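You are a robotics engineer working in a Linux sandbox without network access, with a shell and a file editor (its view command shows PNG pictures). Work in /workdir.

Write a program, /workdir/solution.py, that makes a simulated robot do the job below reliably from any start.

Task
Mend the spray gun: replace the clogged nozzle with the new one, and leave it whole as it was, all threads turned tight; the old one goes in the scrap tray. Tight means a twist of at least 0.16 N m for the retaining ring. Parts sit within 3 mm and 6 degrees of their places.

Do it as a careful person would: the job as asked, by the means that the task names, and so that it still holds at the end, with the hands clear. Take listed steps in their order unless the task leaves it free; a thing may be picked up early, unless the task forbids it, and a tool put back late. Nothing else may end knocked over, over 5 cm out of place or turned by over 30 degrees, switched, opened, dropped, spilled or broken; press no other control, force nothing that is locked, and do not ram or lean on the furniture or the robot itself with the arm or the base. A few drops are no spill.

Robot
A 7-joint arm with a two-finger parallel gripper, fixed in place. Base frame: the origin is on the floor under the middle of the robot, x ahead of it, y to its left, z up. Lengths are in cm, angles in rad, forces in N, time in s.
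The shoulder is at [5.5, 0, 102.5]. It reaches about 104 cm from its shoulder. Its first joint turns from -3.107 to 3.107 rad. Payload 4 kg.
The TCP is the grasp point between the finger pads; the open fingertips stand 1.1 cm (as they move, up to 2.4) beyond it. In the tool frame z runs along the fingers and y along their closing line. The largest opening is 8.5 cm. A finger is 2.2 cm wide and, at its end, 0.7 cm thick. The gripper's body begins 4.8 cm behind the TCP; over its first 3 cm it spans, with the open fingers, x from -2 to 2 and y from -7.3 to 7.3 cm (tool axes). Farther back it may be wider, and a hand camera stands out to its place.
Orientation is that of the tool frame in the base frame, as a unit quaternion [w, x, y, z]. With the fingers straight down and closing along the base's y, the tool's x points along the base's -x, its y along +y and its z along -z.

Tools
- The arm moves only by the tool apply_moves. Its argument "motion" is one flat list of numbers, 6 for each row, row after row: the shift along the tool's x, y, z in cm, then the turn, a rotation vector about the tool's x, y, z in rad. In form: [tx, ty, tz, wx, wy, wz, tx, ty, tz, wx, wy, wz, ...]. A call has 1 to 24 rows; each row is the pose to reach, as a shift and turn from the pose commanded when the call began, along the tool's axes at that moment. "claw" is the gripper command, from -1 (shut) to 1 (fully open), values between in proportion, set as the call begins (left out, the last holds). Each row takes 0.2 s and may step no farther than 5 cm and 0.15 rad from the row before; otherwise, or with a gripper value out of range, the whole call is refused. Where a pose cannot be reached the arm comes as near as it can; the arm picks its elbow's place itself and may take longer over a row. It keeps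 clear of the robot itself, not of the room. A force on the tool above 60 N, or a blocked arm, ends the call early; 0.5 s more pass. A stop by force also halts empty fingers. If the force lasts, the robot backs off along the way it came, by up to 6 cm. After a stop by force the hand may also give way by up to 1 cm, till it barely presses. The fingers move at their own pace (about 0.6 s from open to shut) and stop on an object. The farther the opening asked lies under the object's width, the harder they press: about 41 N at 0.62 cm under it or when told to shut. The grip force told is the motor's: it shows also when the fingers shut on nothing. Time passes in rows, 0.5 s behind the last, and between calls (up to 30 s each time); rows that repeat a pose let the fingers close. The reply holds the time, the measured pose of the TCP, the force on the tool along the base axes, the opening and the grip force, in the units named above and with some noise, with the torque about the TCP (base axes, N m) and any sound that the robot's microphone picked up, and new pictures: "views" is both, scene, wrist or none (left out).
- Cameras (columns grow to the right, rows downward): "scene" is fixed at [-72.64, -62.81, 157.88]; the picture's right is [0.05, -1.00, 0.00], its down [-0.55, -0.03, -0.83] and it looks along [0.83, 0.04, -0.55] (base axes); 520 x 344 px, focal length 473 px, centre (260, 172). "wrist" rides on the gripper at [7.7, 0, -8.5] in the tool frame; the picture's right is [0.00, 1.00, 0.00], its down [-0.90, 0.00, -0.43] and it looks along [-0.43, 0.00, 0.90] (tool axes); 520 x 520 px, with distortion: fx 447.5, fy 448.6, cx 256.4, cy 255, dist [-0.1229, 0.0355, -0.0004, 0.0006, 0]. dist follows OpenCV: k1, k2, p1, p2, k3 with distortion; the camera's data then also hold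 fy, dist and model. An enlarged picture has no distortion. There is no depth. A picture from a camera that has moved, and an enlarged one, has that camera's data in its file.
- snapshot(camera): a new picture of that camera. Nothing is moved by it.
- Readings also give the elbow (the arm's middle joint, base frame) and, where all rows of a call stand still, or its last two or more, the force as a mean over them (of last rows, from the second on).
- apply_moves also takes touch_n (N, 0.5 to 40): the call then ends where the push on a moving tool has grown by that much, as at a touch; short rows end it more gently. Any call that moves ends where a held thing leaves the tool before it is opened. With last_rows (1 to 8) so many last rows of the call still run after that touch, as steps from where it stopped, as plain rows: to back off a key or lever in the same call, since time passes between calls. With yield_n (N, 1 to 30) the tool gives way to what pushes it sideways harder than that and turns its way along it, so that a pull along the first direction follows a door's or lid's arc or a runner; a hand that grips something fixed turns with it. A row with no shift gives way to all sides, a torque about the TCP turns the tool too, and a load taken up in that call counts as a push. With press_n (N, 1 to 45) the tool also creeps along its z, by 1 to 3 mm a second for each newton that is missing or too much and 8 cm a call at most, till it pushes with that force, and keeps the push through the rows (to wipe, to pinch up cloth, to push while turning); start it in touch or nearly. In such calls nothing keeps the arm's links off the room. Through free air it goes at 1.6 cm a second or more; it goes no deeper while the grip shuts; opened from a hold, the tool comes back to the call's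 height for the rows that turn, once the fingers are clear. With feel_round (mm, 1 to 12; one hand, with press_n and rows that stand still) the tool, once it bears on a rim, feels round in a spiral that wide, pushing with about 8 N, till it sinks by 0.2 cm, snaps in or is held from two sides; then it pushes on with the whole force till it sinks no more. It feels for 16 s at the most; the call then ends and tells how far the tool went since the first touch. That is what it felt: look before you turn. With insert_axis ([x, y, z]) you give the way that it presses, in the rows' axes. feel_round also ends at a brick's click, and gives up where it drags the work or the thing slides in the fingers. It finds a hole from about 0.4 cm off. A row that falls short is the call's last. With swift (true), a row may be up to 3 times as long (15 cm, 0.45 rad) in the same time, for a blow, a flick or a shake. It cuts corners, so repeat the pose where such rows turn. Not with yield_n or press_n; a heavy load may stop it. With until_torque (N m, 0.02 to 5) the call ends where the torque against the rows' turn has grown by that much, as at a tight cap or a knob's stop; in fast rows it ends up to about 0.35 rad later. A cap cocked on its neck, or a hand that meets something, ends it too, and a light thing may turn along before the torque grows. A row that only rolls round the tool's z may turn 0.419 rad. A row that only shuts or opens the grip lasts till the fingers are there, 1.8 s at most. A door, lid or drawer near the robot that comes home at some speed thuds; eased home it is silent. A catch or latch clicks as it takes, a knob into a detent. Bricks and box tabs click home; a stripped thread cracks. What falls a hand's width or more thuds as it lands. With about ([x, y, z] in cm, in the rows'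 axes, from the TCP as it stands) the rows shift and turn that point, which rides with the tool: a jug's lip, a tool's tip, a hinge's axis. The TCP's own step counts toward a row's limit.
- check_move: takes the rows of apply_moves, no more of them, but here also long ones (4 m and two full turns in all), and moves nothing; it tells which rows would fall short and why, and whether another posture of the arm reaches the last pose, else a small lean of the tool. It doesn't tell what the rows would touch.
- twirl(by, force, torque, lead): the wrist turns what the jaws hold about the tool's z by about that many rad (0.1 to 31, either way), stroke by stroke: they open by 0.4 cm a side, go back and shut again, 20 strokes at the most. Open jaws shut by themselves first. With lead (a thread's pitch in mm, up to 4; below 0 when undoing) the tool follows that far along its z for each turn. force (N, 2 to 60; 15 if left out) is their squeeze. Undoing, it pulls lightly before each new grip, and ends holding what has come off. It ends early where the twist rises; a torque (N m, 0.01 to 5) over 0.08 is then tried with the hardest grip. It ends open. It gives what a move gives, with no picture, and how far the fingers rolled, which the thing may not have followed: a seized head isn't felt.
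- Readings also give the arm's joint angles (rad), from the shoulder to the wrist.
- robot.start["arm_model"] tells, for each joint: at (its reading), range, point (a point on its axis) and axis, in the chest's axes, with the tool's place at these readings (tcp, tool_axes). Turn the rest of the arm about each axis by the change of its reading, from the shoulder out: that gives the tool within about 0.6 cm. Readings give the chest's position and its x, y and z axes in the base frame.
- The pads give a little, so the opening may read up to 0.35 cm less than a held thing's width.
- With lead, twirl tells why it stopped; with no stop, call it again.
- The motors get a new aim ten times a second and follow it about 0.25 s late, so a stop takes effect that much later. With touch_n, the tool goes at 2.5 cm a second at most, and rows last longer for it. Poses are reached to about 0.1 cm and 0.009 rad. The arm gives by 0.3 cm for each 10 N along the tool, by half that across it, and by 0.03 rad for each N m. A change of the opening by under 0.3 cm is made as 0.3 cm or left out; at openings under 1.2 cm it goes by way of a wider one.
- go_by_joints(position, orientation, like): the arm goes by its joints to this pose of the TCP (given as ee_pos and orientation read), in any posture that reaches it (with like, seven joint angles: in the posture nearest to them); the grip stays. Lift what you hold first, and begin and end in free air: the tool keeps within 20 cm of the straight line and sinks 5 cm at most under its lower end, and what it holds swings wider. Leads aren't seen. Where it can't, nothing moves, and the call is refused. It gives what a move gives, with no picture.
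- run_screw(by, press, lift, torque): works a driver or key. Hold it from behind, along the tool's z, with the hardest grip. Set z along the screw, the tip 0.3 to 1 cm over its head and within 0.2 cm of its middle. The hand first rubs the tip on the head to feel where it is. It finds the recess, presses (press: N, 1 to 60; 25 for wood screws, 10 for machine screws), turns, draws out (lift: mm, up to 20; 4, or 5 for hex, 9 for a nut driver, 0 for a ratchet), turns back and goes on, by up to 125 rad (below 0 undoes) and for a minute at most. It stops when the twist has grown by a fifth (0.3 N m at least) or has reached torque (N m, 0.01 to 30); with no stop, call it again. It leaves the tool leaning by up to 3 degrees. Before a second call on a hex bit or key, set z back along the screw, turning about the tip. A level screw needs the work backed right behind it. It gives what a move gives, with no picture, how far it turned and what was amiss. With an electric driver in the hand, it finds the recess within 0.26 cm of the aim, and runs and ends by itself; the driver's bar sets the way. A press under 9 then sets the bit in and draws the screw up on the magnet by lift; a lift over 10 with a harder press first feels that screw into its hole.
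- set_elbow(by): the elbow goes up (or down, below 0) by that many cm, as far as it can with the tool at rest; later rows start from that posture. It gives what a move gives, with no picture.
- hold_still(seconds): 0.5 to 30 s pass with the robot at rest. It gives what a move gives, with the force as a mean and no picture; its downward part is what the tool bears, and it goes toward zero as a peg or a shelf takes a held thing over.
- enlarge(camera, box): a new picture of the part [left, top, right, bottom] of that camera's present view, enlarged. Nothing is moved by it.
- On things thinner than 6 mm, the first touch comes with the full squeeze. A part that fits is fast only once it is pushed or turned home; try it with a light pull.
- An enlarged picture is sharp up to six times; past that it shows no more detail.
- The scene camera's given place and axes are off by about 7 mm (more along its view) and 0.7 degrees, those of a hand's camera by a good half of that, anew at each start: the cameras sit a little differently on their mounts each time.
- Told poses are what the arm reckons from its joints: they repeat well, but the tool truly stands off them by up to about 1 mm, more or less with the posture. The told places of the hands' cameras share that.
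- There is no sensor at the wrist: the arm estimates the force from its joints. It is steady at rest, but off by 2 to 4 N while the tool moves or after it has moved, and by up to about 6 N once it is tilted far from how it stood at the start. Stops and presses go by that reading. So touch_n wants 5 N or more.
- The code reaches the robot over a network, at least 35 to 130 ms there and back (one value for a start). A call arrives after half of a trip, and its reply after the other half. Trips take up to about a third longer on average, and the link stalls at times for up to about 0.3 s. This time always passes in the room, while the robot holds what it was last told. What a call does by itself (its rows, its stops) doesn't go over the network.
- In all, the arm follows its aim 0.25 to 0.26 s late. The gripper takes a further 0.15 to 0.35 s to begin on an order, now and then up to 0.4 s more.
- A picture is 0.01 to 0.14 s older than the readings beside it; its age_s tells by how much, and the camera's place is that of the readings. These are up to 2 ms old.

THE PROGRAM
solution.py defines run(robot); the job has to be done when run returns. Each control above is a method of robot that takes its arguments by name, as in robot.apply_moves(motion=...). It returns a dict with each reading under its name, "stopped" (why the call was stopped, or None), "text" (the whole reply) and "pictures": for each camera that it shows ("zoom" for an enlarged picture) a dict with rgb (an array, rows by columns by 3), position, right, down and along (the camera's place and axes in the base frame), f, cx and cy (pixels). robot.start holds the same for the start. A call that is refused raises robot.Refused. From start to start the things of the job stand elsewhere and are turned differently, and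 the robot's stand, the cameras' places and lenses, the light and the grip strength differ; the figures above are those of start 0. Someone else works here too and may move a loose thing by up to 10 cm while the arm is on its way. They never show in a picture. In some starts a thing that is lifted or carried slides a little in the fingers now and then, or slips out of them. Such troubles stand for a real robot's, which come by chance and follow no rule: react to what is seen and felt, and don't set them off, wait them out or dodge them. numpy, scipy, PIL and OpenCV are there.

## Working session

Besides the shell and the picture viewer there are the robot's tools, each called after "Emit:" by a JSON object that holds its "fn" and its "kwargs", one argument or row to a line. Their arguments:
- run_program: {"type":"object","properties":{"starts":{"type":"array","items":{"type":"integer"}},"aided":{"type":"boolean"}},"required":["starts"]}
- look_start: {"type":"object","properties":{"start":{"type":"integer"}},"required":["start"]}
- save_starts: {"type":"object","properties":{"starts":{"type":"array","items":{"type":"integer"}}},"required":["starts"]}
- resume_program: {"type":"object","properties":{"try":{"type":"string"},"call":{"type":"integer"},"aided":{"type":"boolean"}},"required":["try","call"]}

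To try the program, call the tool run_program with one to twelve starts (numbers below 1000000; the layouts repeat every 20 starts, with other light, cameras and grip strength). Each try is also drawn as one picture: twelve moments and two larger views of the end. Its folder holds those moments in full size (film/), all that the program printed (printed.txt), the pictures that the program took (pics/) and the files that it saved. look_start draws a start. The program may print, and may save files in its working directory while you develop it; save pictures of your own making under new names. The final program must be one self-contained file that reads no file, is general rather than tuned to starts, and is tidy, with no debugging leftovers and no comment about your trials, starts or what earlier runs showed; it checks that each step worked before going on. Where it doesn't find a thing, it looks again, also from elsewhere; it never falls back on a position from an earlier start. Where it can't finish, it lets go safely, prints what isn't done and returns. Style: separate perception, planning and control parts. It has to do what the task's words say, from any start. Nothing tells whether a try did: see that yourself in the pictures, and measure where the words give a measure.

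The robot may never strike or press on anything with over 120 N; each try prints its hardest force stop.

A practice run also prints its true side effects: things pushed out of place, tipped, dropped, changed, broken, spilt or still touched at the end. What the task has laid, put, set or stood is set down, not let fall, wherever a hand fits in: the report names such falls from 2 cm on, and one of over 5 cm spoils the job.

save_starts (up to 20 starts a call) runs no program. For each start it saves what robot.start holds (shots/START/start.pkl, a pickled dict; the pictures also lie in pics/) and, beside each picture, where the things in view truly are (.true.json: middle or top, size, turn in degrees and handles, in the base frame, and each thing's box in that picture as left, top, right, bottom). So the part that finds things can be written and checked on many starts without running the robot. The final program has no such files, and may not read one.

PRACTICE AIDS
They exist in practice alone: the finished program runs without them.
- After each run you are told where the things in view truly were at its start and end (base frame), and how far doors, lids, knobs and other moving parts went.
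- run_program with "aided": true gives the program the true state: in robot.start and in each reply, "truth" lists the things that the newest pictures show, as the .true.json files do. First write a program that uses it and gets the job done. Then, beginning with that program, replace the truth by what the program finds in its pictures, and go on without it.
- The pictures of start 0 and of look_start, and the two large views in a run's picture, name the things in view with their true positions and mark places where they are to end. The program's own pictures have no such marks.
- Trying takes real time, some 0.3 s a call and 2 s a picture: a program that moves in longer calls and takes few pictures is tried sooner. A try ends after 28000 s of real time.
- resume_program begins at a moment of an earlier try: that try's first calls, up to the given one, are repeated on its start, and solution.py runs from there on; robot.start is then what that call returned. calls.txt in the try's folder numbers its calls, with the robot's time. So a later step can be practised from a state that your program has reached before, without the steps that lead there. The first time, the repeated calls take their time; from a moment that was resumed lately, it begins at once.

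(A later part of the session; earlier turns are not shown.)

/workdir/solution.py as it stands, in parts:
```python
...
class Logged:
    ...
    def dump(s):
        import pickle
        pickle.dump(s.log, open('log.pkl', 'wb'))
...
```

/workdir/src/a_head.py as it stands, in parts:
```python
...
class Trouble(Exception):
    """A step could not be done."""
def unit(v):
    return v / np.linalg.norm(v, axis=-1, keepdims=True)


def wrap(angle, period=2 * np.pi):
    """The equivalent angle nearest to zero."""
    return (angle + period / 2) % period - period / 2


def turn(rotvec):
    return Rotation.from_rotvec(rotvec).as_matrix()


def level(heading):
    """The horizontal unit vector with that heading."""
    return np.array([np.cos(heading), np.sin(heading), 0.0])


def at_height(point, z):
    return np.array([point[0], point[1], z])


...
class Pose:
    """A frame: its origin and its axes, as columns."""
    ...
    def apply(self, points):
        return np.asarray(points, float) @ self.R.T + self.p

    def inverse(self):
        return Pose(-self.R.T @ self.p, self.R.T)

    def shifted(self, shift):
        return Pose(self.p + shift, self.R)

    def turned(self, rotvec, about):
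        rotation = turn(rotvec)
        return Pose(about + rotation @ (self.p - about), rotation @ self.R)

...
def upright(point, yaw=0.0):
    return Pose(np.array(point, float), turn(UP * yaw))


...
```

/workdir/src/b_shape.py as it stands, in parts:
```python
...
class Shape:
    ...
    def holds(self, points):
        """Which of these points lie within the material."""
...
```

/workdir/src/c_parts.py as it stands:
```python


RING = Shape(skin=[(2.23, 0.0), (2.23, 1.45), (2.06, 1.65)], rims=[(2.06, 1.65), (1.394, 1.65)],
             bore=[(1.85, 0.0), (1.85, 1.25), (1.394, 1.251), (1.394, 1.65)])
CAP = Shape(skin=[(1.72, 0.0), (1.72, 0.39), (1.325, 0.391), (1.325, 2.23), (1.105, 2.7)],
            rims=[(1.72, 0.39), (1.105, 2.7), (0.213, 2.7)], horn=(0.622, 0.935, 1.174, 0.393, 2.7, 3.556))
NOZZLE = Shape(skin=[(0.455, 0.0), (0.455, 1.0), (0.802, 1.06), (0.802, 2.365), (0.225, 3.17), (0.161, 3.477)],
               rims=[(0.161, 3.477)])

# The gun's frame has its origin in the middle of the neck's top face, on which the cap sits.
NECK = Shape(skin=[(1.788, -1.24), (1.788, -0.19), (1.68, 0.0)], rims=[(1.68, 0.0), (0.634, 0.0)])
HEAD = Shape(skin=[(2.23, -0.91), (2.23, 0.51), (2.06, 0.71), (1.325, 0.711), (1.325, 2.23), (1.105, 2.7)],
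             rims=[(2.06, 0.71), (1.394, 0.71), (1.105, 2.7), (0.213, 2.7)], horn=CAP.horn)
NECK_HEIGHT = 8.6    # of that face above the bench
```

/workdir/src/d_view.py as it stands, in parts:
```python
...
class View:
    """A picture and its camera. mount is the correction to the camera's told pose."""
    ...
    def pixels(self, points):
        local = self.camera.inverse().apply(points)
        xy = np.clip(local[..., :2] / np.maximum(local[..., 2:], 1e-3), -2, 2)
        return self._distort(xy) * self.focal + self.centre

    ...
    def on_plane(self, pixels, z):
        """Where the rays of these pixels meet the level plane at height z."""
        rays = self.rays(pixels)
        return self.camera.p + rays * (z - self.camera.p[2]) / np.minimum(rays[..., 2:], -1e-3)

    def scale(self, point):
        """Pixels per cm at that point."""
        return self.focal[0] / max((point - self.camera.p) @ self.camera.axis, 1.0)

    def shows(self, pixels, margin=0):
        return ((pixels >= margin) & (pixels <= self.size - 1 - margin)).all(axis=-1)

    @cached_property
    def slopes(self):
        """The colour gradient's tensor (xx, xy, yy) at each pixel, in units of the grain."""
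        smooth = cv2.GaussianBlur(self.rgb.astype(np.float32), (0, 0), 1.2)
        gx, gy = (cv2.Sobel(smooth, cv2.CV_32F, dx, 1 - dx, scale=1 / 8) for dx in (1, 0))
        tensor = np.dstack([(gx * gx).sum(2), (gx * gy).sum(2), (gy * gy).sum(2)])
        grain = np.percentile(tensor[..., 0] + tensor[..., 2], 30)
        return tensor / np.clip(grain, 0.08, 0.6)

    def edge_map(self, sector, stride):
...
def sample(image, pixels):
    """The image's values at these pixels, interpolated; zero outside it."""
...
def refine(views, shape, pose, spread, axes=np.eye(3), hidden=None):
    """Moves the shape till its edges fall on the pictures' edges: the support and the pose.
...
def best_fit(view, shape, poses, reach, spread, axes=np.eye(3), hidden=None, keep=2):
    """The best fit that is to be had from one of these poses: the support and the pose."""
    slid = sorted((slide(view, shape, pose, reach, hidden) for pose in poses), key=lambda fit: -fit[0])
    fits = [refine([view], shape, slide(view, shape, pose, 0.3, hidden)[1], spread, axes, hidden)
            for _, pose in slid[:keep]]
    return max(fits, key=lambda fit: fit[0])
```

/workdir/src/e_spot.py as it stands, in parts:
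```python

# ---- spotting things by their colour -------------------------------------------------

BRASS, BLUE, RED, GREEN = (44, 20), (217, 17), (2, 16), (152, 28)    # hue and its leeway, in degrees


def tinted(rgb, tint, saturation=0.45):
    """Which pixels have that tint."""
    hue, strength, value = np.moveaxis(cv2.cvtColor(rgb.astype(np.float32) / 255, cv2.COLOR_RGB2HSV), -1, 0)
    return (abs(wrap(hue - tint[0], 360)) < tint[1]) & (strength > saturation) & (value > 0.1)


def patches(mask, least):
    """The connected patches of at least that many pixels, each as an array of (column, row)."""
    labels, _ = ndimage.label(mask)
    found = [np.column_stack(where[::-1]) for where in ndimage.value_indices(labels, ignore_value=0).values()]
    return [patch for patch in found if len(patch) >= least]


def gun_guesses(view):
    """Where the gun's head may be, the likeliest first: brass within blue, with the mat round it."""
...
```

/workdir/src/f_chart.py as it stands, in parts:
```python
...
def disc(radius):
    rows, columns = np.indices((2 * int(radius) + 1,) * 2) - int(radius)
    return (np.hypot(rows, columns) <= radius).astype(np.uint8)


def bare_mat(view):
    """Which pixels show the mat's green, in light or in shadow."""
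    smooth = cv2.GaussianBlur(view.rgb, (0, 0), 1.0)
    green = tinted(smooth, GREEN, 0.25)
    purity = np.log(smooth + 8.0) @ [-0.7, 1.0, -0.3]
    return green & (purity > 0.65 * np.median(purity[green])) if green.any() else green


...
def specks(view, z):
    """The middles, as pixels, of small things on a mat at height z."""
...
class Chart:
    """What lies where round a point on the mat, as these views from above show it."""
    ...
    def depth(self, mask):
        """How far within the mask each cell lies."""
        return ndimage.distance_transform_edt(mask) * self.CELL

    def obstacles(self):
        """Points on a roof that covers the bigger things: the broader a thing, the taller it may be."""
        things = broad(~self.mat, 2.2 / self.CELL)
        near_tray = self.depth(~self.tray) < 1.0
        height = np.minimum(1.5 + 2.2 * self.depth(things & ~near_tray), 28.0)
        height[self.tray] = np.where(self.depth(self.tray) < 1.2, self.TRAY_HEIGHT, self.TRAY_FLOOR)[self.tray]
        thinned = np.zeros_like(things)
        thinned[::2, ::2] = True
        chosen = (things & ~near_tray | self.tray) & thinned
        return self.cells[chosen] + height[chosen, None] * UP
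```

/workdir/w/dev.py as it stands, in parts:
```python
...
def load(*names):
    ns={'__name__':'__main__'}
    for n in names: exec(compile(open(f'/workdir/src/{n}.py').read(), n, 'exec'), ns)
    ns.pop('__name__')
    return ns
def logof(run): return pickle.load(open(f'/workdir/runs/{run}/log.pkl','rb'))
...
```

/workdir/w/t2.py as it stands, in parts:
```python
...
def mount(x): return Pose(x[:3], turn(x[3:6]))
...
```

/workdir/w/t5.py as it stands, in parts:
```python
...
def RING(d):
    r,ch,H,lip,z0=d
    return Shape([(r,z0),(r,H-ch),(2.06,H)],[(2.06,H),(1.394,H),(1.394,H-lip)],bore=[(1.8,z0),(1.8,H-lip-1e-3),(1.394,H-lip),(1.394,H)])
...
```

View /workdir/w/m.png

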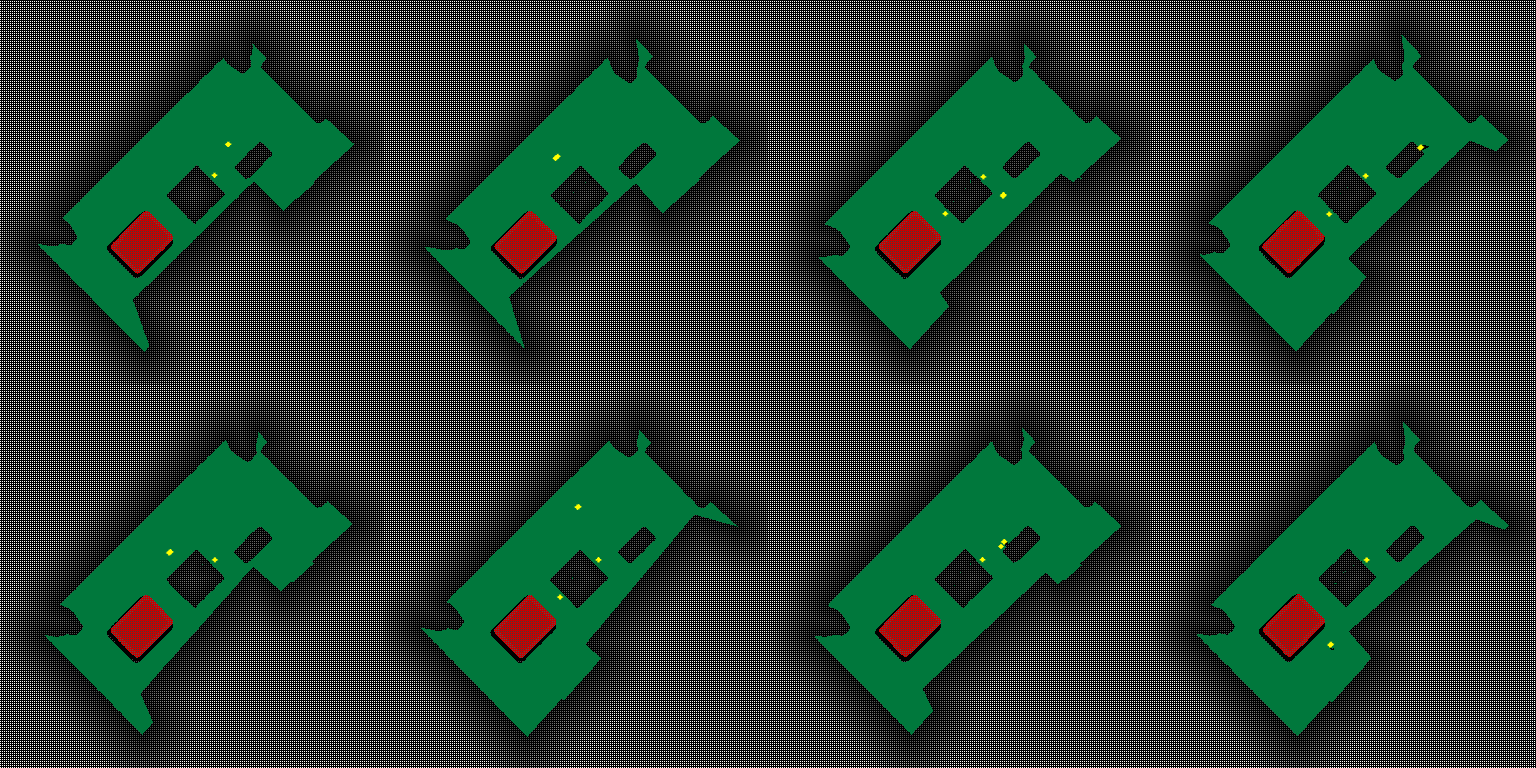

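```bash
cd /workdir; cat >> src/c_parts.py <<'E'
RING_DROP = 0.93     # of the tight ring's foot below that face
RING_START = 0.5     # of the loose ring's foot, as it rests on the start of the thread
NOZZLE_DROP = 1.06   # of the seated nozzle's foot
THREAD_LEAD = 0.15


@dataclass(eq=False)
class Part:
    """A loose part. Fingers grip it across width, between the heights of band; pose is where it was last seen."""
    name: str
    shape: Shape
    width: float
    band: tuple
    tint: tuple = None
    pose: Pose = None


class Hand:
    """The gripper at some opening, as boxes in the tool's frame."""
    PAD = 1.1                            # half the width of a finger
    CAMERA = np.array([7.7, 0.0, -8.5])
    CAMERA_PITCH = 0.445                 # of the tool, for the camera to look straight down

    def __init__(self, opening):
        self.tip = np.interp(opening, [1.6, 2.7, 4.4, 6.0, 8.5], [2.4, 2.35, 2.2, 1.9, 1.1])
        gap, tip = opening / 2, self.tip
        finger = np.array([[[-self.PAD, gap, tip - 4.0], [self.PAD, gap + 0.75, tip]],
                           [[-self.PAD, gap, tip - 4.0], [self.PAD, gap + 1.6, tip - 0.8]],
                           [[-1.6, gap, -4.8], [1.6, gap + 2.8, tip - 2.6]]])
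        self.fingers = np.concatenate([finger, np.sort(finger * [1, -1, 1], axis=1)])
        self.boxes = np.concatenate([self.fingers, [[[-2.0, -5.0 - gap / 2, -4.8], [2.0, 5.0 + gap / 2, -2.6]],
                                                    [[-2.0, -7.3, -7.8], [2.0, 7.3, -4.8]],
                                                    [[-6.5, -4.8, -16.0], [10.3, 4.8, -7.2]],
                                                    [[-4.8, -4.8, -36.0], [8.0, 4.8, -16.0]]]])


def box_distance(points, boxes):
    """How far each point lies from the nearest of the boxes."""
    points = points[..., None, :]
    outside = np.maximum(np.maximum(boxes[:, 0] - points, points - boxes[:, 1]), 0)
    return np.sqrt((outside ** 2).sum(axis=-1).min(axis=-1))
E
python3 - <<'E'
s=open('/workdir/src/e_spot.py').read()
s=s.replace('''BRASS, BLUE, RED, GREEN = (44, 20), (217, 17), (2, 16), (152, 28)    # hue and its leeway, in degrees


''','')
s=s.replace("colour -------------------------------------------------\n\ndef","colour -------------------------------------------------\n\ndef")
open('/workdir/src/e_spot.py','w').write(s)
s=open('/workdir/src/c_parts.py').read()
s=s.replace('''THREAD_LEAD = 0.15
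''','''THREAD_LEAD = 0.15

BRASS, BLUE, RED, GREEN = (44, 20), (217, 17), (2, 16), (152, 28)    # hue and its leeway, in degrees
''')
open('/workdir/src/c_parts.py','w').write(s)
E
cat > src/g_eyes.py <<'E'


# ---- looking with the robot's cameras ------------------------------------------------

SURE = 0.5    # the support from which a fit is believed


class Eyes:
    """Takes pictures from where the arm stands and measures the parts in them."""

    def __init__(self, robot, arm):
        self.robot, self.arm = robot, arm
        self.mount = IDENTITY
        self._lens = View(robot.start["pictures"]["wrist"])
        self._fixing = arm.pose.inverse() @ self._lens.told

    def look(self, camera="wrist"):
        picture = self.robot.snapshot(camera=camera)["pictures"][camera]
        return View(picture, self.mount if camera == "wrist" else IDENTITY)

    def zoom(self, point, radius, scene=None):
        """An enlarged picture of the ball round that point: by the wrist camera, or within the scene view."""
        self._lens.camera = self.arm.pose @ self._fixing @ self.mount
        view = scene or self._lens
        half = np.clip(radius * view.scale(point), 20, view.size.min() / 2 - 1)
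        middle = np.clip(view.pixels(point), half, view.size - half)
        box = [int(edge) for edge in (*(middle - half), *(middle + half))]
        picture = self.robot.enlarge(camera="scene" if scene else "wrist", box=box)["pictures"]["zoom"]
        return View(picture, IDENTITY if scene else self.mount)

    def behind_fingers(self):
        to_tool, fingers = self.arm.pose.inverse(), Hand(self.arm.opening).fingers
        return lambda points: box_distance(to_tool.apply(points), fingers) == 0

    def gun_in_sight(self, camera):
        """The gun's rough pose, or None if this camera doesn't show it."""
        view = self.look(camera)
        for guess in gun_guesses(view)[:3]:
            close = self.zoom(guess, 5.5, view if camera == "scene" else None)
            eye = close.camera.p
            poses = [upright(eye + (guess - eye) * stretch - 2 * UP, yaw)
                     for stretch in np.geomspace(0.78, 1.28, 11) for yaw in np.arange(4) * np.pi / 4]
            quality, pose = best_fit(close, HEAD, poses, 1.5, [5, 5, 5, 0.001, 0.001, 0.5])
            if quality > SURE:
                return pose
        return None

    def sight_head(self, gun):
        """A close view of the gun's head and the pose that this view alone gives it, or None."""
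        view = self.zoom(gun.apply(HEAD.middle), 4.2)
        poses = [gun.shifted(rise * UP) for rise in (-1.0, -0.5, 0.0, 0.5, 1.0)]
        quality, pose = best_fit(view, HEAD, poses, 1.8, [1, 1, 1, 0.001, 0.001, 0.1], hidden=self.behind_fingers())
        return (view, pose) if quality > SURE else None

    def calibrate(self, sightings):
        """Finds how the camera sits, so that all sightings of the head agree; returns the gun's pose."""
        marks = [(view.told, view.camera.inverse().apply(pose.apply(HEAD.middle))) for view, pose in sightings]

        def places(x):
            return np.array([(told @ Pose(x[:3], turn(x[3:]))).apply(mark) for told, mark in marks])

        def misses(x):
            return np.r_[x / [0.3, 0.3, 0.3, 0.005, 0.005, 0.005], (places(x) - places(x).mean(axis=0)).ravel() / 0.04]

        x = least_squares(misses, np.zeros(6)).x
        self.mount = Pose(x[:3], turn(x[3:]))
        views = [view for view, _ in sightings]
        for view in views:
            view.camera = view.told @ self.mount
        gun = upright(places(x).mean(axis=0) - HEAD.middle, sightings[-1][1].yaw)
        return refine(views, HEAD, gun, [0.1, 0.1, 0.1, 0.001, 0.001, 0.1])[1]

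    def standing(self, part, expected, reach):
        """The pose of a part that stands at the height expected and within reach of there, or None."""
        shape = part.shape
        view = self.zoom(expected.apply(shape.middle), shape.radius + reach + 0.8)
        yaws = np.arange(-3, 4) * np.pi / 7 if shape.horn else [0.0]
        poses = [upright(expected.p, expected.yaw + yaw) for yaw in yaws]
        spread = [0.3, 0.3, 0.03, 0.005, 0.005, 0.3 if shape.horn else 0.001]
        quality, pose = best_fit(view, shape, poses, reach, spread, hidden=self.behind_fingers())
        return upright(pose.p, pose.yaw) if quality > SURE else None

    def in_hand(self, part, held):
        """The held part's pose in the tool's frame, or None; held is where it was before."""
        shape, tool = part.shape, self.arm.pose
        expected = tool @ held
        middle = expected.apply(shape.middle)
        view, hidden = self.zoom(middle, shape.radius + 1.8), self.behind_fingers()
        spread = [0.3, 0.03, 0.3, 0.01, 0.1, 0.1 if shape.horn else 0.001]
        poses = [expected.turned(tool.R[:, 1] * pitch, middle).shifted(tool.axis * sunk)
                 for pitch in (0, -0.15, 0.15, -0.3, 0.3) for sunk in (0, -0.4, 0.4, 0.8)]
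        quality, pose = best_fit(view, shape, poses, 1.0, spread, tool.R, hidden, keep=3)
        return tool.inverse() @ pose if quality > SURE else None


def steel_guesses(views, z):
    """Where a small steel thing may be on the mat at height z, the most often seen first."""
    points = []
    for view in views:
        coloured = cv2.dilate((tinted(view.rgb, BRASS) | tinted(view.rgb, BLUE)).astype(np.float32), disc(5))
        points += [view.on_plane(pixel, z + 2.5) for pixel in specks(view, z) if not sample(coloured, pixel)]
    guesses = []
    while points:
        together = np.linalg.norm(np.array(points)[:, None] - points, axis=-1) < 1.5
        group = together[together.sum(axis=1).argmax()]
        guesses.append(at_height(np.array(points)[group].mean(axis=0), z))
        points = [point for point, taken in zip(points, group) if not taken]
    return guesses
E
cat > src/h_plan.py <<'E'


# ======================================================================================
# Planning
# ======================================================================================

def pointing(heading, pitch=0.0):
    """The tool's axes: fingers down, the camera's side toward heading, the fingers pitched toward that side."""
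    return np.column_stack([level(heading), level(heading - np.pi / 2), -UP]) @ turn([0, pitch, 0])


def heading_of(pose):
    return np.arctan2(pose.R[0, 1], -pose.R[1, 1])


class Reach:
    """Which poses the arm can take, and the way from one to another."""
    MOST_ROLL, MOST_BEND = 2.55, 1.95    # of the last two joints

    def __init__(self, start):
        model = start["arm_model"]
        points = np.array(model["point"], float)
        shoulder = at_height(points[0], points[1, 2])
        self.shoulder = shoulder + start["chest position"]
        self.upper_arm, self.forearm, self.hand = (
            np.linalg.norm(a - b) for a, b in ((shoulder, points[3]), (points[3], points[5]), (points[5], model["tcp"])))

    def bearing(self, point):
        return np.arctan2(*(point - self.shoulder)[1::-1])

    def roll(self, pose):
        """How far the hand is turned from having its camera on the far side."""
        return wrap(heading_of(pose) - self.bearing(pose.p))

    def allows(self, pose):
        wrist = pose.p - self.hand * pose.axis - self.shoulder
        span = np.linalg.norm(wrist)
        if not 27 < span < self.upper_arm + self.forearm - 1.2 or abs(self.roll(pose)) > self.MOST_ROLL:
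            return False
        out = wrist / span
        along = (span ** 2 + self.upper_arm ** 2 - self.forearm ** 2) / (2 * span)
        elbow = along * out + np.sqrt(self.upper_arm ** 2 - along ** 2) * unit(UP - out[2] * out)
        return unit(wrist - elbow) @ pose.axis > np.cos(self.MOST_BEND)

    def path(self, a, b, step, swing):
        """Poses from a to b, no more than step and swing apart, with the hand rolling the way that it can."""
        spin = wrap(self.bearing(b.p) - self.bearing(a.p)) + self.roll(b) - self.roll(a)
        lean = Rotation.from_matrix(a.R.T @ turn(-spin * UP) @ b.R).as_rotvec()
        count = int(max(np.linalg.norm(b.p - a.p) / step, (abs(spin) + np.linalg.norm(lean)) / swing)) + 1
        return [Pose(a.p + share * (b.p - a.p), turn(share * spin * UP) @ a.R @ turn(share * lean))
                for share in np.arange(1, count + 1) / count]


def post(foot, radius, height):
    """Points on an upright cylinder."""
    angles = np.linspace(0, 2 * np.pi, int(12 * radius) + 4, endpoint=False)
    rings = [(radius, z) for z in np.linspace(0, height, int(height / 0.6) + 2)]
    rings += [(r, height) for r in np.arange(0, radius, 0.6)]
    return foot + np.array([r * level(angle) + z * UP for r, z in rings for angle in angles])


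def hand_boxes(opening, part=None, held=None):
    """The hand's boxes, with one more round the part that it holds."""
    boxes = Hand(opening).boxes
    if part is None:
        return boxes
    surface = held.apply(post(np.zeros(3), part.shape.radius, part.shape.height))
    return np.concatenate([boxes, [[surface.min(axis=0), surface.max(axis=0)]]])


def clearance(pose, boxes, obstacles, enough=3.0):
    """How near the boxes come to the obstacles with the tool at that pose, up to enough."""
    points = pose.inverse().apply(obstacles)
    near = ((points > boxes[:, 0].min(axis=0) - enough) & (points < boxes[:, 1].max(axis=0) + enough)).all(axis=1)
    return box_distance(points[near], boxes).min(initial=enough)


def grip_on(part, pose, heading, pitch=0.0, offset=0.0):
    """The tool's pose for gripping a standing part by its band, offset along the pads from their middle."""
    low, high = part.band
    axes = pointing(heading, pitch)
    drop = (high - low) / 2 - Hand.PAD * abs(np.sin(pitch)) - offset * np.sin(pitch)
    contact = np.array([offset, 0, Hand(part.width).tip - drop / np.cos(pitch)])
    return Pose(pose.p + (low + high) / 2 * UP - axes @ contact, axes)


class Planner:
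    """Chooses grips, places and routes that the arm can reach and that keep it off the obstacles."""
    HEADINGS = np.radians(np.arange(0, 360, 10))

    def __init__(self, reach):
        self.reach = reach

    def best(self, options, boxes, obstacles, hover):
        """Of (penalty, pose), the pose with the most room for the least penalty, and its room; None if none will do."""
        best, least = None, np.inf
        for penalty, pose in sorted(options, key=lambda option: option[0]):
            if penalty >= least:
                break
            if self.reach.allows(pose) and self.reach.allows(pose.shifted(hover * UP)):
                room = clearance(pose, boxes, obstacles, 2.0)
                cost = penalty + 2.0 - room + 6 * max(0.6 - room, 0)
                if cost < least:
                    best, least = (pose, room), cost
        return best

    def grip(self, part, obstacles, opening, liked_heading, hover):
        options = [(0.25 * abs(wrap(heading - liked_heading)) + 3 * abs(pitch) + 1.5 * abs(offset),
                    grip_on(part, part.pose, heading, pitch, offset))
                   for heading in liked_heading + self.HEADINGS
                   for pitch in (0, -0.12, 0.12, -0.25, 0.25) for offset in (0, -0.4, 0.4)]
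        return self.best(options, hand_boxes(opening), obstacles, hover)

    def placing(self, held, spot, obstacles, opening, liked_heading, hover):
        """The tool's pose that stands the held part on the spot, at any yaw."""
        poses = [upright(spot, yaw) @ held.inverse() for yaw in self.HEADINGS]
        options = [(0.15 * abs(wrap(heading_of(pose) - liked_heading)), pose) for pose in poses]
        return self.best(options, hand_boxes(opening), obstacles, hover)

    def route(self, here, goal, boxes, obstacles, ceiling):
        """Waypoints up, over and down to the goal, as low as the obstacles allow."""
        def raised(pose):
            poses = [pose.shifted(rise * UP) for rise in np.arange(0, max(ceiling - pose.p[2], 0) + 1, 2.0)]
            return poses[:1] + [pose for pose in poses[1:] if self.reach.allows(pose)]

        best, most = None, -1.0
        for a, b in sorted(itertools.product(raised(here), raised(goal)), key=lambda ends: ends[0].p[2] + ends[1].p[2]):
            room = 1.5
            for pose in self.reach.path(a, b, 1.5, 0.15):
                room = clearance(pose, boxes, obstacles, room)
                if room <= most:
                    break
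            if room > most:
                best, most = [a, b, goal], room
            if most >= 1.5:
                break
        return best if most > 0.2 else None

    def overlook(self, point, across):
        """The tool's pose from which the camera looks straight down on that point of the mat, or None."""
        bearing = self.reach.bearing(point)
        for heading in (bearing + wrap(across - bearing, np.pi), bearing):
            for pitch in Hand.CAMERA_PITCH + np.array([0.0, 0.2, 0.4]):
                axes = pointing(heading, pitch)
                back = level(heading) * np.tan(pitch - Hand.CAMERA_PITCH)
                pose = Pose(point + OVERLOOK * (UP - back) - axes @ Hand.CAMERA, axes)
                if self.reach.allows(pose):
                    return pose
        return None

    def round_head(self, gun):
        """Poses from which the camera sees the gun's head from many sides and distances."""
        head, poses = gun.apply(HEAD.middle), []
        for roll, pitch, distance in ((0.0, 0.0, 11.5), (1.7, 0.0, 7.5), (0.3, 0.45, 6.5),
                                      (-1.0, 0.0, 5.5), (-2.4, -0.35, 7.0), (-2.2, 0.0, 5.5)):
            axes = pointing(self.reach.bearing(head) + roll, pitch)
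            poses.append(Pose(head - distance * axes[:, 2], axes))
        return [pose for pose in poses if self.reach.allows(pose)]


OVERLOOK = 39.0    # the camera's height over the mat for a survey; the hand is then above everything


def ranked_spots(chart, room, least, enough, near):
    """Cells with at least that room, the best first: roomy, and close to the point near."""
    cells, room = chart.cells[::4, ::4], room[::4, ::4]
    cost = np.linalg.norm((cells - near)[..., :2], axis=-1) - 2.0 * np.minimum(room, enough)
    return cells[room >= least][np.argsort(cost[room >= least])]


def parking_spots(chart, part, others, gun):
    """Places on the bare mat where the part may stand, away from the other parts."""
    room = chart.depth(chart.mat)
    for other in others:
        away = np.linalg.norm((chart.cells - other.pose.p)[..., :2], axis=-1)
        room = np.minimum(room, away - other.shape.radius - 2.0)
    return ranked_spots(chart, room, part.shape.radius + 1.5, part.shape.radius + 4.5, gun.p)


def tray_spots(chart, gun):
    return ranked_spots(chart, chart.depth(chart.tray), 2.8, 4.5, gun.p) + chart.TRAY_FLOOR * UP
E
cat > src/i_arm.py <<'E'


# ======================================================================================
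# Control
# ======================================================================================

class Arm:
    """Moves the tool and works the gripper. All moves start from the pose as measured."""
    WIDEST = 8.5

    def __init__(self, robot, reach):
        self.robot, self.reach = robot, reach
        self.reading = robot.start

    @property
    def pose(self):
        w, x, y, z = self.reading["orientation"]
        return Pose(np.array(self.reading["ee_pos"], float), Rotation.from_quat([x, y, z, w]).as_matrix())

    @property
    def opening(self):
        return self.reading["grip_width"]

    @property
    def twist(self):
        """The torque against a clockwise turn about the vertical."""
        return self.reading["moment"][2]

    def grips(self, width):
        return self.reading["finger_force"] > 4 and abs(self.opening - width) < 0.6

    def _rows(self, rows, **options):
        self.reading = self.robot.apply_moves(motion=[float(value) for value in np.ravel(rows)], **options)
        return not self.reading["stopped"]

    def move(self, goal, step=3.0, swing=0.13, **options):
        """Goes straight to the goal, by step and swing a row; tells whether it got there without a stop."""
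        poses = self.reach.path(self.pose, goal, step, swing) + [goal]
        for first in range(0, len(poses), 20):
            to_tool = self.pose.inverse()
            steps = [to_tool @ pose for pose in poses[first:first + 20]]
            if not self._rows([[*row.p, *Rotation.from_matrix(row.R).as_rotvec()] for row in steps], **options):
                return False
        return True

    def settle(self, goal):
        """In free air, takes out what is left between the tool and the goal."""
        for _ in range(3):
            left = self.pose.inverse() @ goal
            if np.linalg.norm(left.p) < 0.03 and Rotation.from_matrix(left.R).magnitude() < 0.004:
                return
            self.move(goal)

    def feel_to(self, goal, step=0.5, force=7.0):
        """Goes slowly to the goal; tells whether it got there without touching anything."""
        return self.move(goal, step, 0.05, touch_n=force)

    def roll(self, angle, rise, swing=0.35, **options):
        """Turns anticlockwise about the downward fingers as it rises; tells whether it got through."""
        count = int(abs(angle) / swing) + 1
        shares = [*np.arange(1, count + 1) / count, 1.0]
        return self._rows([[0, 0, -rise * share, 0, 0, -angle * share] for share in shares], **options)

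    def feel_round(self):
        """Presses the held part down and feels round for its hole."""
        self._rows(np.zeros(12), press_n=8, feel_round=4, insert_axis=[float(v) for v in -self.pose.R[2]])

    def open_to(self, width):
        self._rows(np.zeros(6), claw=float(np.clip(2 * width / self.WIDEST - 1, -1, 1)))

    def close_on(self, width, squeeze=0.7):
        """Closes to squeeze under that width; tells whether something as wide is held."""
        self.open_to(width - squeeze)
        return self.grips(width)
E
python3 - <<'E'
import sys; sys.path.insert(0,'/workdir/w')
from dev import *
L=logof('010_start2'); print(L[3][2]['text'])
E
```

```text
time: 6.0
ee_pos: [18.7, -49.98, 102.08]
orientation: [0.08, 0.903, -0.373, 0.198]
ft_force: [0.8, 0.5, 1.7]
moment: [-0.11, 0.12, -0.03]
grip_width: 8.51
finger_force: 0.1
joint angles: [-1.719, 0.314, -0.305, 1.677, -0.227, 0.833, 0.784]
elbow: [3.51, -12.59, 142.51]
joints allow a turn about the tool's z of: [4.189, -3.316]
chest position: [-0.02, 0.0, 102.47]
chest axes: [[1.0, -0.0001, 0.0], [0.0001, 1.0, 0.0], [0.0, 0.0, 1.0]]
```

```bash
cd /workdir; cat >> src/g_eyes.py <<'E'


def part_guesses(view, part, z):
    """Where the part may be on or near a mat at height z, going by its colour; the likeliest first."""
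    if part.tint is None:
        coloured = cv2.dilate((tinted(view.rgb, BRASS) | tinted(view.rgb, BLUE)).astype(np.float32), disc(5))
        return [view.on_plane(pixel, z + 2.0) for pixel in specks(view, z) if not sample(coloured, pixel)]
    scale = view.focal[0] / (view.camera.p[2] - z)
    mat = bare_mat(view)
    rows, columns = np.indices(mat.shape)
    guesses = []
    mask = cv2.morphologyEx(tinted(view.rgb, part.tint).astype(np.uint8), cv2.MORPH_CLOSE, disc(0.3 * scale))
    for patch in patches(mask, 0.15 * (part.width * scale) ** 2):
        if np.ptp(patch, axis=0).max() < 8 * scale:
            middle = patch.mean(axis=0)
            about = mat[np.hypot(columns - middle[0], rows - middle[1]) < 7 * scale].mean()
            guesses.append((about, view.on_plane(middle, z + 1.5)))
    return [point for about, point in sorted(guesses, key=lambda guess: -guess[0]) if about > 0.1]
E
python3 - <<'E'
s=open('/workdir/src/g_eyes.py').read()
a=s.index('def steel_guesses'); b=s.index('def part_guesses')
open('/workdir/src/g_eyes.py','w').write(s[:a]+s[b:])
E
cat > src/j_job.py <<'E'


# ======================================================================================
# The job
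# ======================================================================================

class Slipped(Trouble):
    """The part is no longer in the fingers."""


class Job:
    HOVER = 4.5          # above a grip or a seat, for the last look
    ROOM = 1.4           # by which the fingers open wider than a part
    STROKE = np.pi       # of the hand on the ring
    TIGHT = 0.4          # N m

    def __init__(self, robot):
        self.reach = Reach(robot.start)
        self.planner = Planner(self.reach)
        self.arm = Arm(robot, self.reach)
        self.eyes = Eyes(robot, self.arm)
        self.ring = Part("retaining ring", RING, 4.46, (0.35, 1.45), BLUE)
        self.cap = Part("air cap", CAP, 2.65, (0.85, 2.23), BRASS)
        self.old = Part("clogged nozzle", NOZZLE, 1.6, (1.4, 2.36), RED)
        self.new = Part("new nozzle", NOZZLE, 1.6, (1.4, 2.36))
        self.gun = self.chart = None
        self.fixtures = np.zeros((0, 3))
        self.load = self.held = None    # the part in the fingers, and its pose in the tool's frame

    # ---- getting about ---------------------------------------------------------------

    @property
    def mat(self):
        return self.gun.p[2] - NECK_HEIGHT

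    def others(self, but=None):
        """The parts whose places are known."""
        return [part for part in (self.ring, self.cap, self.old, self.new) if part.pose and part is not but]

    def obstacles(self, but=None):
        parts = [part.pose.apply(post(np.zeros(3), part.shape.radius, part.shape.height)) for part in self.others(but)]
        return np.concatenate([self.fixtures, *parts])

    def check(self, arrived=True):
        """Raises if the load is gone or the last move was stopped."""
        if self.load and not self.arm.grips(self.load.width):
            raise Slipped(f"the {self.load.name} slipped out of the fingers")
        if not arrived:
            raise Trouble(f"the arm was stopped: {self.arm.reading['stopped']}")

    def travel(self, goal):
        boxes = hand_boxes(self.arm.opening, self.load, self.held)
        route = self.planner.route(self.arm.pose, goal, boxes, self.obstacles(), self.mat + 32)
        if route is None:
            raise Trouble("there is no clear way for the hand")
        for before, waypoint in zip([self.arm.pose] + route, route):
            if np.linalg.norm(waypoint.p - before.p) > 0.01 or not np.allclose(waypoint.R, before.R, atol=0.001):
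                self.check(self.arm.move(waypoint))
        self.arm.settle(goal)
        self.check()

    def rise(self, by):
        self.check(self.arm.move(self.arm.pose.shifted(by * UP), 1.5))

    # ---- finding things --------------------------------------------------------------

    def find_gun(self):
        """Finds the gun from afar, then measures it, and the wrist camera's seat, from close by."""
        start = self.arm.pose
        self.gun = self.eyes.gun_in_sight("scene") or self.eyes.gun_in_sight("wrist")
        for swing in (0.5, -0.5, 1.0, -1.0):
            if self.gun is None:
                self.arm.move(start.turned(swing * UP, self.reach.shoulder))
                self.gun = self.eyes.gun_in_sight("scene") or self.eyes.gun_in_sight("wrist")
        if self.gun is None:
            raise Trouble("the spray gun is nowhere to be seen")
        self.arm.open_to(Arm.WIDEST)
        self.travel(self.planner.overlook(at_height(self.gun.p, self.mat), self.gun.yaw + np.pi / 2))
        self.gun = self.eyes.gun_in_sight("wrist")
        if self.gun is None:
            raise Trouble("the spray gun is not where it seemed to be")
        sightings = []
        for pose in self.planner.round_head(self.gun):
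            self.travel(pose)
            sighting = self.eyes.sight_head(self.gun)
            if sighting:
                sightings.append(sighting)
        if len(sightings) < 3:
            raise Trouble("the gun's head could not be measured")
        self.gun = self.eyes.calibrate(sightings)
        self.ring.pose = upright(self.gun.p - RING_DROP * UP)
        self.cap.pose = upright(self.gun.p, self.gun.yaw)
        self.old.pose = upright(self.gun.p - NOZZLE_DROP * UP)
        self.chart_bench([])

    def chart_bench(self, views):
        foot = at_height(self.gun.p, self.mat)
        self.fixtures = np.concatenate([post(foot, 4.4, NECK_HEIGHT - 2.5), post(foot, 2.6, NECK_HEIGHT - 1.2)])
        if views:
            self.chart = Chart(views, foot)
            near_gun = np.linalg.norm((self.chart.obstacles - foot)[:, :2], axis=1) < 4.0
            self.fixtures = np.concatenate([self.fixtures, self.chart.obstacles[~near_gun]])

    def survey(self, wanted=None):
        """Charts the bench afresh and looks for the wanted part; looks farther afield if it or the tray is missing."""
        foot, along = at_height(self.gun.p, self.mat), level(self.gun.yaw)
        views = []
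        if self.load is None:
            self.arm.open_to(Arm.WIDEST)
        for stations in ((14, 0, -14), (-26, 26)):
            for station in stations:
                pose = self.planner.overlook(foot + station * along, self.gun.yaw + np.pi / 2)
                if pose is not None:
                    self.travel(pose)
                    views.append(self.eyes.look())
                    if wanted and wanted.pose is None:
                        wanted.pose = self.spot(wanted, views[-1])
            self.chart_bench(views)
            if self.chart.tray.any() and (wanted is None or wanted.pose):
                return
        if wanted and wanted.pose is None:
            raise Trouble(f"the {wanted.name} is nowhere to be seen")

    def spot(self, part, view):
        for point in part_guesses(view, part, self.mat)[:4]:
            pose = self.eyes.standing(part, upright(at_height(point, self.mat)), 1.5)
            if pose:
                return pose
        return None

    # ---- taking and leaving parts ----------------------------------------------------

    def on_gun(self, part):
        return part.pose is not None and np.linalg.norm((part.pose.p - self.gun.p)[:2]) < 0.6

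    def pick(self, part):
        """Takes the part from wherever it stands, after a last look from just above it."""
        for _ in range(6):
            if part.pose is None:
                self.survey(part)
            opening = part.width + self.ROOM
            liked = self.reach.bearing(self.gun.p) - 0.8
            if self.on_gun(part):
                grip = grip_on(part, part.pose, liked)
            else:
                plan = self.planner.grip(part, self.obstacles(but=part), opening, liked, self.HOVER)
                if plan is None:
                    raise Trouble(f"the {part.name} is out of reach")
                grip = plan[0]
            self.arm.open_to(opening)
            self.travel(grip.shifted(self.HOVER * UP))
            expected, part.pose = part.pose, self.eyes.standing(part, part.pose, 1.5)
            if part.pose is None or np.linalg.norm(part.pose.p - expected.p) > 0.6:
                continue
            grip = grip.shifted(part.pose.p - expected.p)
            self.arm.settle(grip.shifted(self.HOVER * UP))
            if self.arm.feel_to(grip) and self.arm.close_on(part.width):
                return self.lift(part)
            self.arm.open_to(opening)
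            self.rise(self.HOVER)
        raise Trouble(f"the {part.name} could not be gripped")

    def lift(self, part):
        self.load, self.held, part.pose = part, self.arm.pose.inverse() @ part.pose, None
        self.check(self.arm.feel_to(self.arm.pose.shifted(self.HOVER * UP), force=20))

    def measure_load(self):
        """Sees how the load sits in the fingers now; tells whether that is about as it did before."""
        before, self.held = self.held, self.eyes.in_hand(self.load, self.held) or self.held
        change = before.inverse() @ self.held
        return np.linalg.norm(change.p) < 0.3 and change.tilt < 0.1

    def hold_over(self, target):
        """Brings the load right over the target pose; returns the tool's pose that puts it there."""
        for _ in range(3):
            self.travel((target @ self.held.inverse()).shifted(self.HOVER * UP))
            if self.measure_load():
                break
        tool = target @ self.held.inverse()
        self.arm.settle(tool.shifted(self.HOVER * UP))
        return tool

    def lower(self, tool):
        """Lowers the load till it bears on something; returns how far above the tool's pose that is."""
        arm = self.arm
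        if arm.feel_to(tool.shifted(0.4 * UP)):
            arm.feel_to(tool.shifted(-0.6 * UP), step=0.1)
        self.check()
        return arm.pose.p[2] - tool.p[2]

    def release(self):
        part, self.load = self.load, None
        part.pose = self.arm.pose @ self.held
        self.arm.open_to(part.width + self.ROOM)
        self.rise(self.HOVER)

    def set_down(self, spots):
        """Stands the load on the first of the spots that leaves the hand room."""
        part, obstacles = self.load, self.obstacles()
        for spot in spots:
            plan = self.planner.placing(self.held, spot, obstacles, part.width + self.ROOM,
                                        heading_of(self.arm.pose), self.HOVER)
            if plan and plan[1] > 0.8:
                break
        else:
            raise Trouble(f"there is no room for the {part.name}")
        height = self.lower(self.hold_over(plan[0] @ self.held))
        print(part.name, 'down', round(height, 2))
        self.release()

    def seat(self, drop, yaws):
        """Lowers the load onto the gun till its foot is drop below the neck's top, at one of these yaws."""
        targets = [upright(self.gun.p - drop * UP, yaw) for yaw in yaws]
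        target = next((target for target in targets
                       if self.reach.allows((target @ self.held.inverse()).shifted(self.HOVER * UP))), None)
        if target is None:
            raise Trouble(f"the {self.load.name} cannot be held over the gun")
        for attempt in range(3):
            tool = self.hold_over(target)
            height = self.lower(tool)
            print(self.load.name, 'seat', round(height, 2))
            if height > 0.3 and attempt:
                self.arm.feel_round()
                height = self.arm.pose.p[2] - tool.p[2]
            if height < 0.3:
                return
            self.rise(self.HOVER - height)
        raise Trouble(f"the {self.load.name} does not go home")

    def yaws_for(self, roll):
        """The load's yaws, from the one that gives the hand this roll at the gun."""
        now = (self.arm.pose @ self.held).yaw
        liked = now + self.reach.bearing(self.gun.p) + roll - heading_of(self.arm.pose)
        return liked + np.array(sorted(wrap(Planner.HEADINGS), key=abs))

    # ---- the ring's thread -----------------------------------------------------------

    def grip_ring(self, roll, squeeze):
        """Opens the fingers, turns the hand to this roll and grips the ring on the gun."""
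        self.arm.open_to(self.ring.width + self.ROOM)
        grip = grip_on(self.ring, self.ring.pose, self.reach.bearing(self.gun.p) + roll)
        self.check(self.arm.move(grip.shifted((self.arm.pose.p[2] - grip.p[2]) * UP), swing=0.14))
        if self.arm.pose.p[2] > grip.p[2] + 0.5:
            self.check(self.arm.feel_to(grip))
        self.arm.settle(grip)
        if not self.arm.close_on(self.ring.width, squeeze):
            raise Trouble("the fingers missed the retaining ring")

    def turn_ring(self, angle, **options):
        """Turns the gripped ring anticlockwise along its thread; tells whether it went all the way."""
        before = heading_of(self.arm.pose)
        through = self.arm.roll(angle, THREAD_LEAD * angle / (2 * np.pi), **options)
        turned = angle + wrap(heading_of(self.arm.pose) - before - angle / 2) - angle / 2
        self.ring.pose = self.ring.pose.shifted(THREAD_LEAD * turned / (2 * np.pi) * UP)
        return through

    def unscrew_ring(self):
        """Undoes the ring stroke by stroke, till a light pull lifts it; ends holding it."""
        self.arm.open_to(self.ring.width + self.ROOM)
        first = grip_on(self.ring, self.ring.pose, self.reach.bearing(self.gun.p) - self.STROKE / 2)
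        self.travel(first.shifted(self.HOVER * UP))
        for stroke in range(16):
            self.grip_ring(-self.STROKE / 2, 0.7)
            self.check(self.turn_ring(self.STROKE))
            before = self.arm.pose
            self.arm.move(before.shifted(0.35 * UP))
            risen = self.arm.pose.p[2] - before.p[2]
            if risen > 0.25:
                print('free after', stroke + 1, round(risen, 2))
                self.ring.pose = self.ring.pose.shifted(risen * UP)
                return self.lift(self.ring)
        raise Trouble("the retaining ring does not come off")

    def screw_ring(self):
        """Runs the ring down its thread till the twist rises, then tightens it in small steps."""
        self.ring.pose, self.load = upright(self.gun.p - RING_START * UP), None
        for stroke in range(16):
            self.grip_ring(self.STROKE / 2, 0.4)
            if not self.turn_ring(-self.STROKE, swing=0.15, until_torque=0.2) or self.arm.twist > 0.25:
                print('stop in stroke', stroke + 1, self.arm.twist, round(self.reach.roll(self.arm.pose), 2))
                if self.nip_ring():
                    self.arm.open_to(self.ring.width + self.ROOM)
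                    return self.rise(self.HOVER)
        raise Trouble("the retaining ring does not come tight")

    def nip_ring(self):
        self.arm.close_on(self.ring.width)
        twists = []
        for _ in range(25):
            self.turn_ring(-0.025)
            twists.append(self.arm.twist)
            if self.arm.twist >= self.TIGHT:
                print(twists)
                return True
        print(twists)
        return False

    # ---- the steps -------------------------------------------------------------------

    def park(self):
        self.set_down(parking_spots(self.chart, self.load, [p for p in self.others() if not self.on_gun(p)], self.gun))

    def mend(self):
        self.find_gun()
        self.survey(self.new)
        self.unscrew_ring()
        self.park()
        self.pick(self.cap)
        self.park()
        self.pick(self.old)
        self.set_down(tray_spots(self.chart, self.gun))
        self.pick(self.new)
        self.seat(NOZZLE_DROP, self.yaws_for(-0.8))
        self.release()
        self.pick(self.cap)
        self.seat(0.0, [self.gun.yaw, self.gun.yaw + np.pi])
        self.release()
        self.pick(self.ring)
        self.seat(RING_START, self.yaws_for(self.STROKE / 2))
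        self.screw_ring()
        self.rise(8)


def run(robot):
    job = Job(robot)
    try:
        job.mend()
    except Trouble as trouble:
        print(f"Not done: {trouble}.")
E
sed -i 's/    def obstacles(self):\n        """Points on a roof/XX/' src/f_chart.py
python3 - <<'E'
s=open('/workdir/src/f_chart.py').read()
s=s.replace("    def obstacles(self):","    @cached_property\n    def obstacles(self):")
open('/workdir/src/f_chart.py','w').write(s)
E
cat > w/tail.py <<'E'


# ---- development logging (not in the final program)
import pickle as _pk, traceback as _tb, sys as _sys
_LOG=[]; _TXT=open('trace.txt','w')
def _say(*a): print(*a,file=_TXT,flush=True)
class _Logged:
    def __init__(s, robot):
        s._r = robot; s.start = robot.start; s.Refused = robot.Refused; _LOG.append(('start', {}, robot.start)); s.n=0
    def __getattr__(s, name):
        f = getattr(s._r, name)
        def g(**kw):
            r = f(**kw); s.n+=1
            fr=_sys._getframe(1); st=[]
            while fr is not None:
                if isinstance(fr.f_locals.get('self'),(Job,Eyes)) and not fr.f_code.co_name.startswith(('<','_')): st.append(fr.f_code.co_name)
                fr=fr.f_back
            tag='/'.join(st[::-1][1:])
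            _LOG.append((name, dict(kw, tag=tag), r))
            _say(s.n, f"t={r['time']:.0f}", tag, name, len(kw.get('motion',[]))//6 or '', {k:(round(v,2) if isinstance(v,float) else v) for k,v in kw.items() if k!='motion'} or '', r.get('ee_pos'), r.get('ft_force'), r.get('moment',[0,0,0])[2], r.get('grip_width'), r.get('finger_force'), r['stopped'] or '',
                 [(k,r[k]) for k in r if k not in ('stopped', 'text', 'time', 'ee_pos', 'orientation', 'ft_force', 'mean force', 'moment', 'grip_width', 'finger_force', 'joint angles', 'elbow', 'chest position', 'chest axes','truth','pictures',"joints allow a turn about the tool's z of")] or '')
            for t in r.get('truth',[]) if r.get('pictures') else []:
                if t['name'] in ('retaining ring','air cap','clogged nozzle','new nozzle') and 'centre' in t: _say('        truth',t['name'],t['centre'],t['yaw'],t['tilt'])
            return r
        return g
def _fmt(p): return f"p={np.round(p.p,2).tolist()} axis={np.round(p.axis,3).tolist()} yaw={np.degrees(p.yaw):.1f}"
_bf=best_fit
def best_fit(view, shape, *a, **k):
    q,p=_bf(view,shape,*a,**k)
    _say('     FIT',[n for n,v in globals().items() if v is shape][:1],round(q,2),_fmt(p))
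    _LOG.append(('fit',dict(tag='fit',camera=(view.camera.p,view.camera.R),shape=[n for n,v in globals().items() if v is shape][:1],q=q,pose=(p.p,p.R)),{}))
    return q,p
_ih=Eyes.in_hand
def _in_hand(self,part,held):
    h=_ih(self,part,held)
    if h is not None:
        c=held.inverse()@h; _say('     HELD',part.name,_fmt(h),'change',np.round(h.p-held.p,2).tolist(),round(np.degrees(c.tilt),1),round(np.degrees(c.yaw),1))
    return h
Eyes.in_hand=_in_hand
_cal=Eyes.calibrate
def _calibrate(self,s):
    g=_cal(self,s); _say('     GUN',_fmt(g),'mount',np.round(self.mount.p,2)); return g
Eyes.calibrate=_calibrate
_run=run
def run(robot):
    try: _run(_Logged(robot))
    except Exception: print(_tb.format_exc()[-700:])
    finally: _pk.dump(_LOG,open('log.pkl','wb'))
E
cat > build.sh <<'E'
#!/bin/bash
cd /workdir; cat src/[a-z]_*.py > solution.py; [ "$1" = final ] || cat w/tail.py $2 >> solution.py; python3 -m py_compile solution.py && wc -l solution.py
E
chmod +x build.sh; ./build.sh; python3 -m pyflakes solution.py 2>&1 | head
```

```text
1279 solution.py
python3.13: No module named pyflakes
```

Emit:
{"fn": "run_program", "kwargs": {
  "starts": [1],
  "aided": true
}}

```text
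start 1: the program ran to its end; ended at 0 s after 1 calls; force stops 0; side effects: none; picture: runs/011_start1/film.png
truly, at the start (base frame, cm): new nozzle middle [18.3, -46.1, 75.7], turned -67.0 degrees; air cap middle [23.3, -54.5, 84.4], turned -135.0 degrees; retaining ring middle [23.3, -54.5, 82.5], turned -135.0 degrees; scrap tray top [10.6, -67.2, 74.4], turned -135.0 degrees; masking cap middle [43.8, -24.1, 76.6], turned -135.0 degrees; masking cap middle [48.8, -24.1, 76.6], turned -135.0 degrees; masking cap middle [48.9, -19.0, 76.6], turned -135.0 degrees; medium masking plug middle [50.8, -29.8, 76.1], turned -135.0 degrees; medium masking plug middle [54.5, -26.1, 76.1], turned -135.0 degrees; large masking plug middle [56.2, -31.5, 76.1], turned -135.0 degrees
truly, at the end (base frame, cm): new nozzle middle [18.3, -46.1, 75.7], turned -67.0 degrees; air cap middle [23.3, -54.5, 84.4], turned -135.0 degrees; retaining ring middle [23.3, -54.5, 82.5], turned -135.0 degrees; scrap tray top [10.6, -67.2, 74.4], turned -135.0 degrees; masking cap middle [43.8, -24.1, 76.6], turned -135.0 degrees; masking cap middle [48.8, -24.1, 76.6], turned -135.0 degrees; masking cap middle [48.9, -19.0, 76.6], turned -135.0 degrees; medium masking plug middle [50.8, -29.8, 76.1], turned -135.0 degrees; medium masking plug middle [54.5, -26.1, 76.1], turned -135.0 degrees; large masking plug middle [56.2, -31.5, 76.1], turned -135.0 degrees
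 self.eyes.gun_in_sight("wrist")
               ~~~~~~~~~~~~~~~~~~~~~~^^^^^^^^^
  File "solution.py", line 573, in gun_in_sight
    view = self.look(camera)
  File "solution.py", line 554, in look
    picture = self.robot.snapshot(camera=camera)["pictures"][camera]
              ~~~~~~~~~~~~~~~~~~~^^^^^^^^^^^^^^^
  File "solution.py", line 1251, in g
    _say(s.n, f"t={r['time']:.0f}", tag, name, len(kw.get('motion',[]))//6 or '', {k:(round(v,2) if isinstance(v,float) else v) for k,v in kw.items() if k!='motion'} or '', r.get('ee_pos'), r.get('ft_force'), r.get('moment',[0,0,0])[2], r.get('grip_width'), r.get('finger_force'), r['stopped'] or '',
                   ~^^^^^^^^
KeyError: 'time'
```

```bash
cd /workdir; sed -i "s/f\"t={r\['time'\]:.0f}\"/f\"t={r.get('time','')}\"/" w/tail.py; ./build.sh
```

```text
1279 solution.py
```

Emit:
{"fn": "run_program", "kwargs": {
  "starts": [1],
  "aided": true
}}

```text
start 1: the program ran to its end; ended at 527 s after 330 calls; force stops 0; side effects: none; picture: runs/012_start1/film.png
truly, at the start (base frame, cm): new nozzle middle [18.3, -46.1, 75.7], turned -67.0 degrees; air cap middle [23.3, -54.5, 84.4], turned -135.0 degrees; retaining ring middle [23.3, -54.5, 82.5], turned -135.0 degrees; scrap tray top [10.6, -67.2, 74.4], turned -135.0 degrees; masking cap middle [43.8, -24.1, 76.6], turned -135.0 degrees; masking cap middle [48.8, -24.1, 76.6], turned -135.0 degrees; masking cap middle [48.9, -19.0, 76.6], turned -135.0 degrees; medium masking plug middle [50.8, -29.8, 76.1], turned -135.0 degrees; medium masking plug middle [54.5, -26.1, 76.1], turned -135.0 degrees; large masking plug middle [56.2, -31.5, 76.1], turned -135.0 degrees
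truly, at the end (base frame, cm): new nozzle middle [23.3, -54.4, 83.2], turned -98.0 degrees; air cap middle [23.3, -54.5, 84.4], turned -135.0 degrees; retaining ring middle [23.3, -54.5, 82.5], turned -142.0 degrees; clogged nozzle middle [12.3, -66.5, 76.1], turned 156.0 degrees; scrap tray top [10.6, -67.2, 74.4], turned -135.0 degrees; leaflet middle [28.8, -73.6, 87.3], turned -138.0 degrees; scrap tray middle [10.6, -67.2, 75.5], turned -135.0 degrees; masking cap middle [43.8, -24.1, 76.6], turned -135.0 degrees; medium masking plug middle [50.8, -29.8, 76.1], turned -135.0 degrees; masking cap middle [48.8, -24.1, 76.6], turned -135.0 degrees
free after 7 0.43
retaining ring down 0.02
air cap down 0.01
clogged nozzle down 0.06
new nozzle seat 0.02
air cap seat -0.01
retaining ring seat -0.01
stop in stroke 6 -0.07 -1.24
[0.31, 0.28, 0.32, 0.32, 0.32, 0.36, 0.33, 0.35, 0.29, 0.33, 0.61]
```

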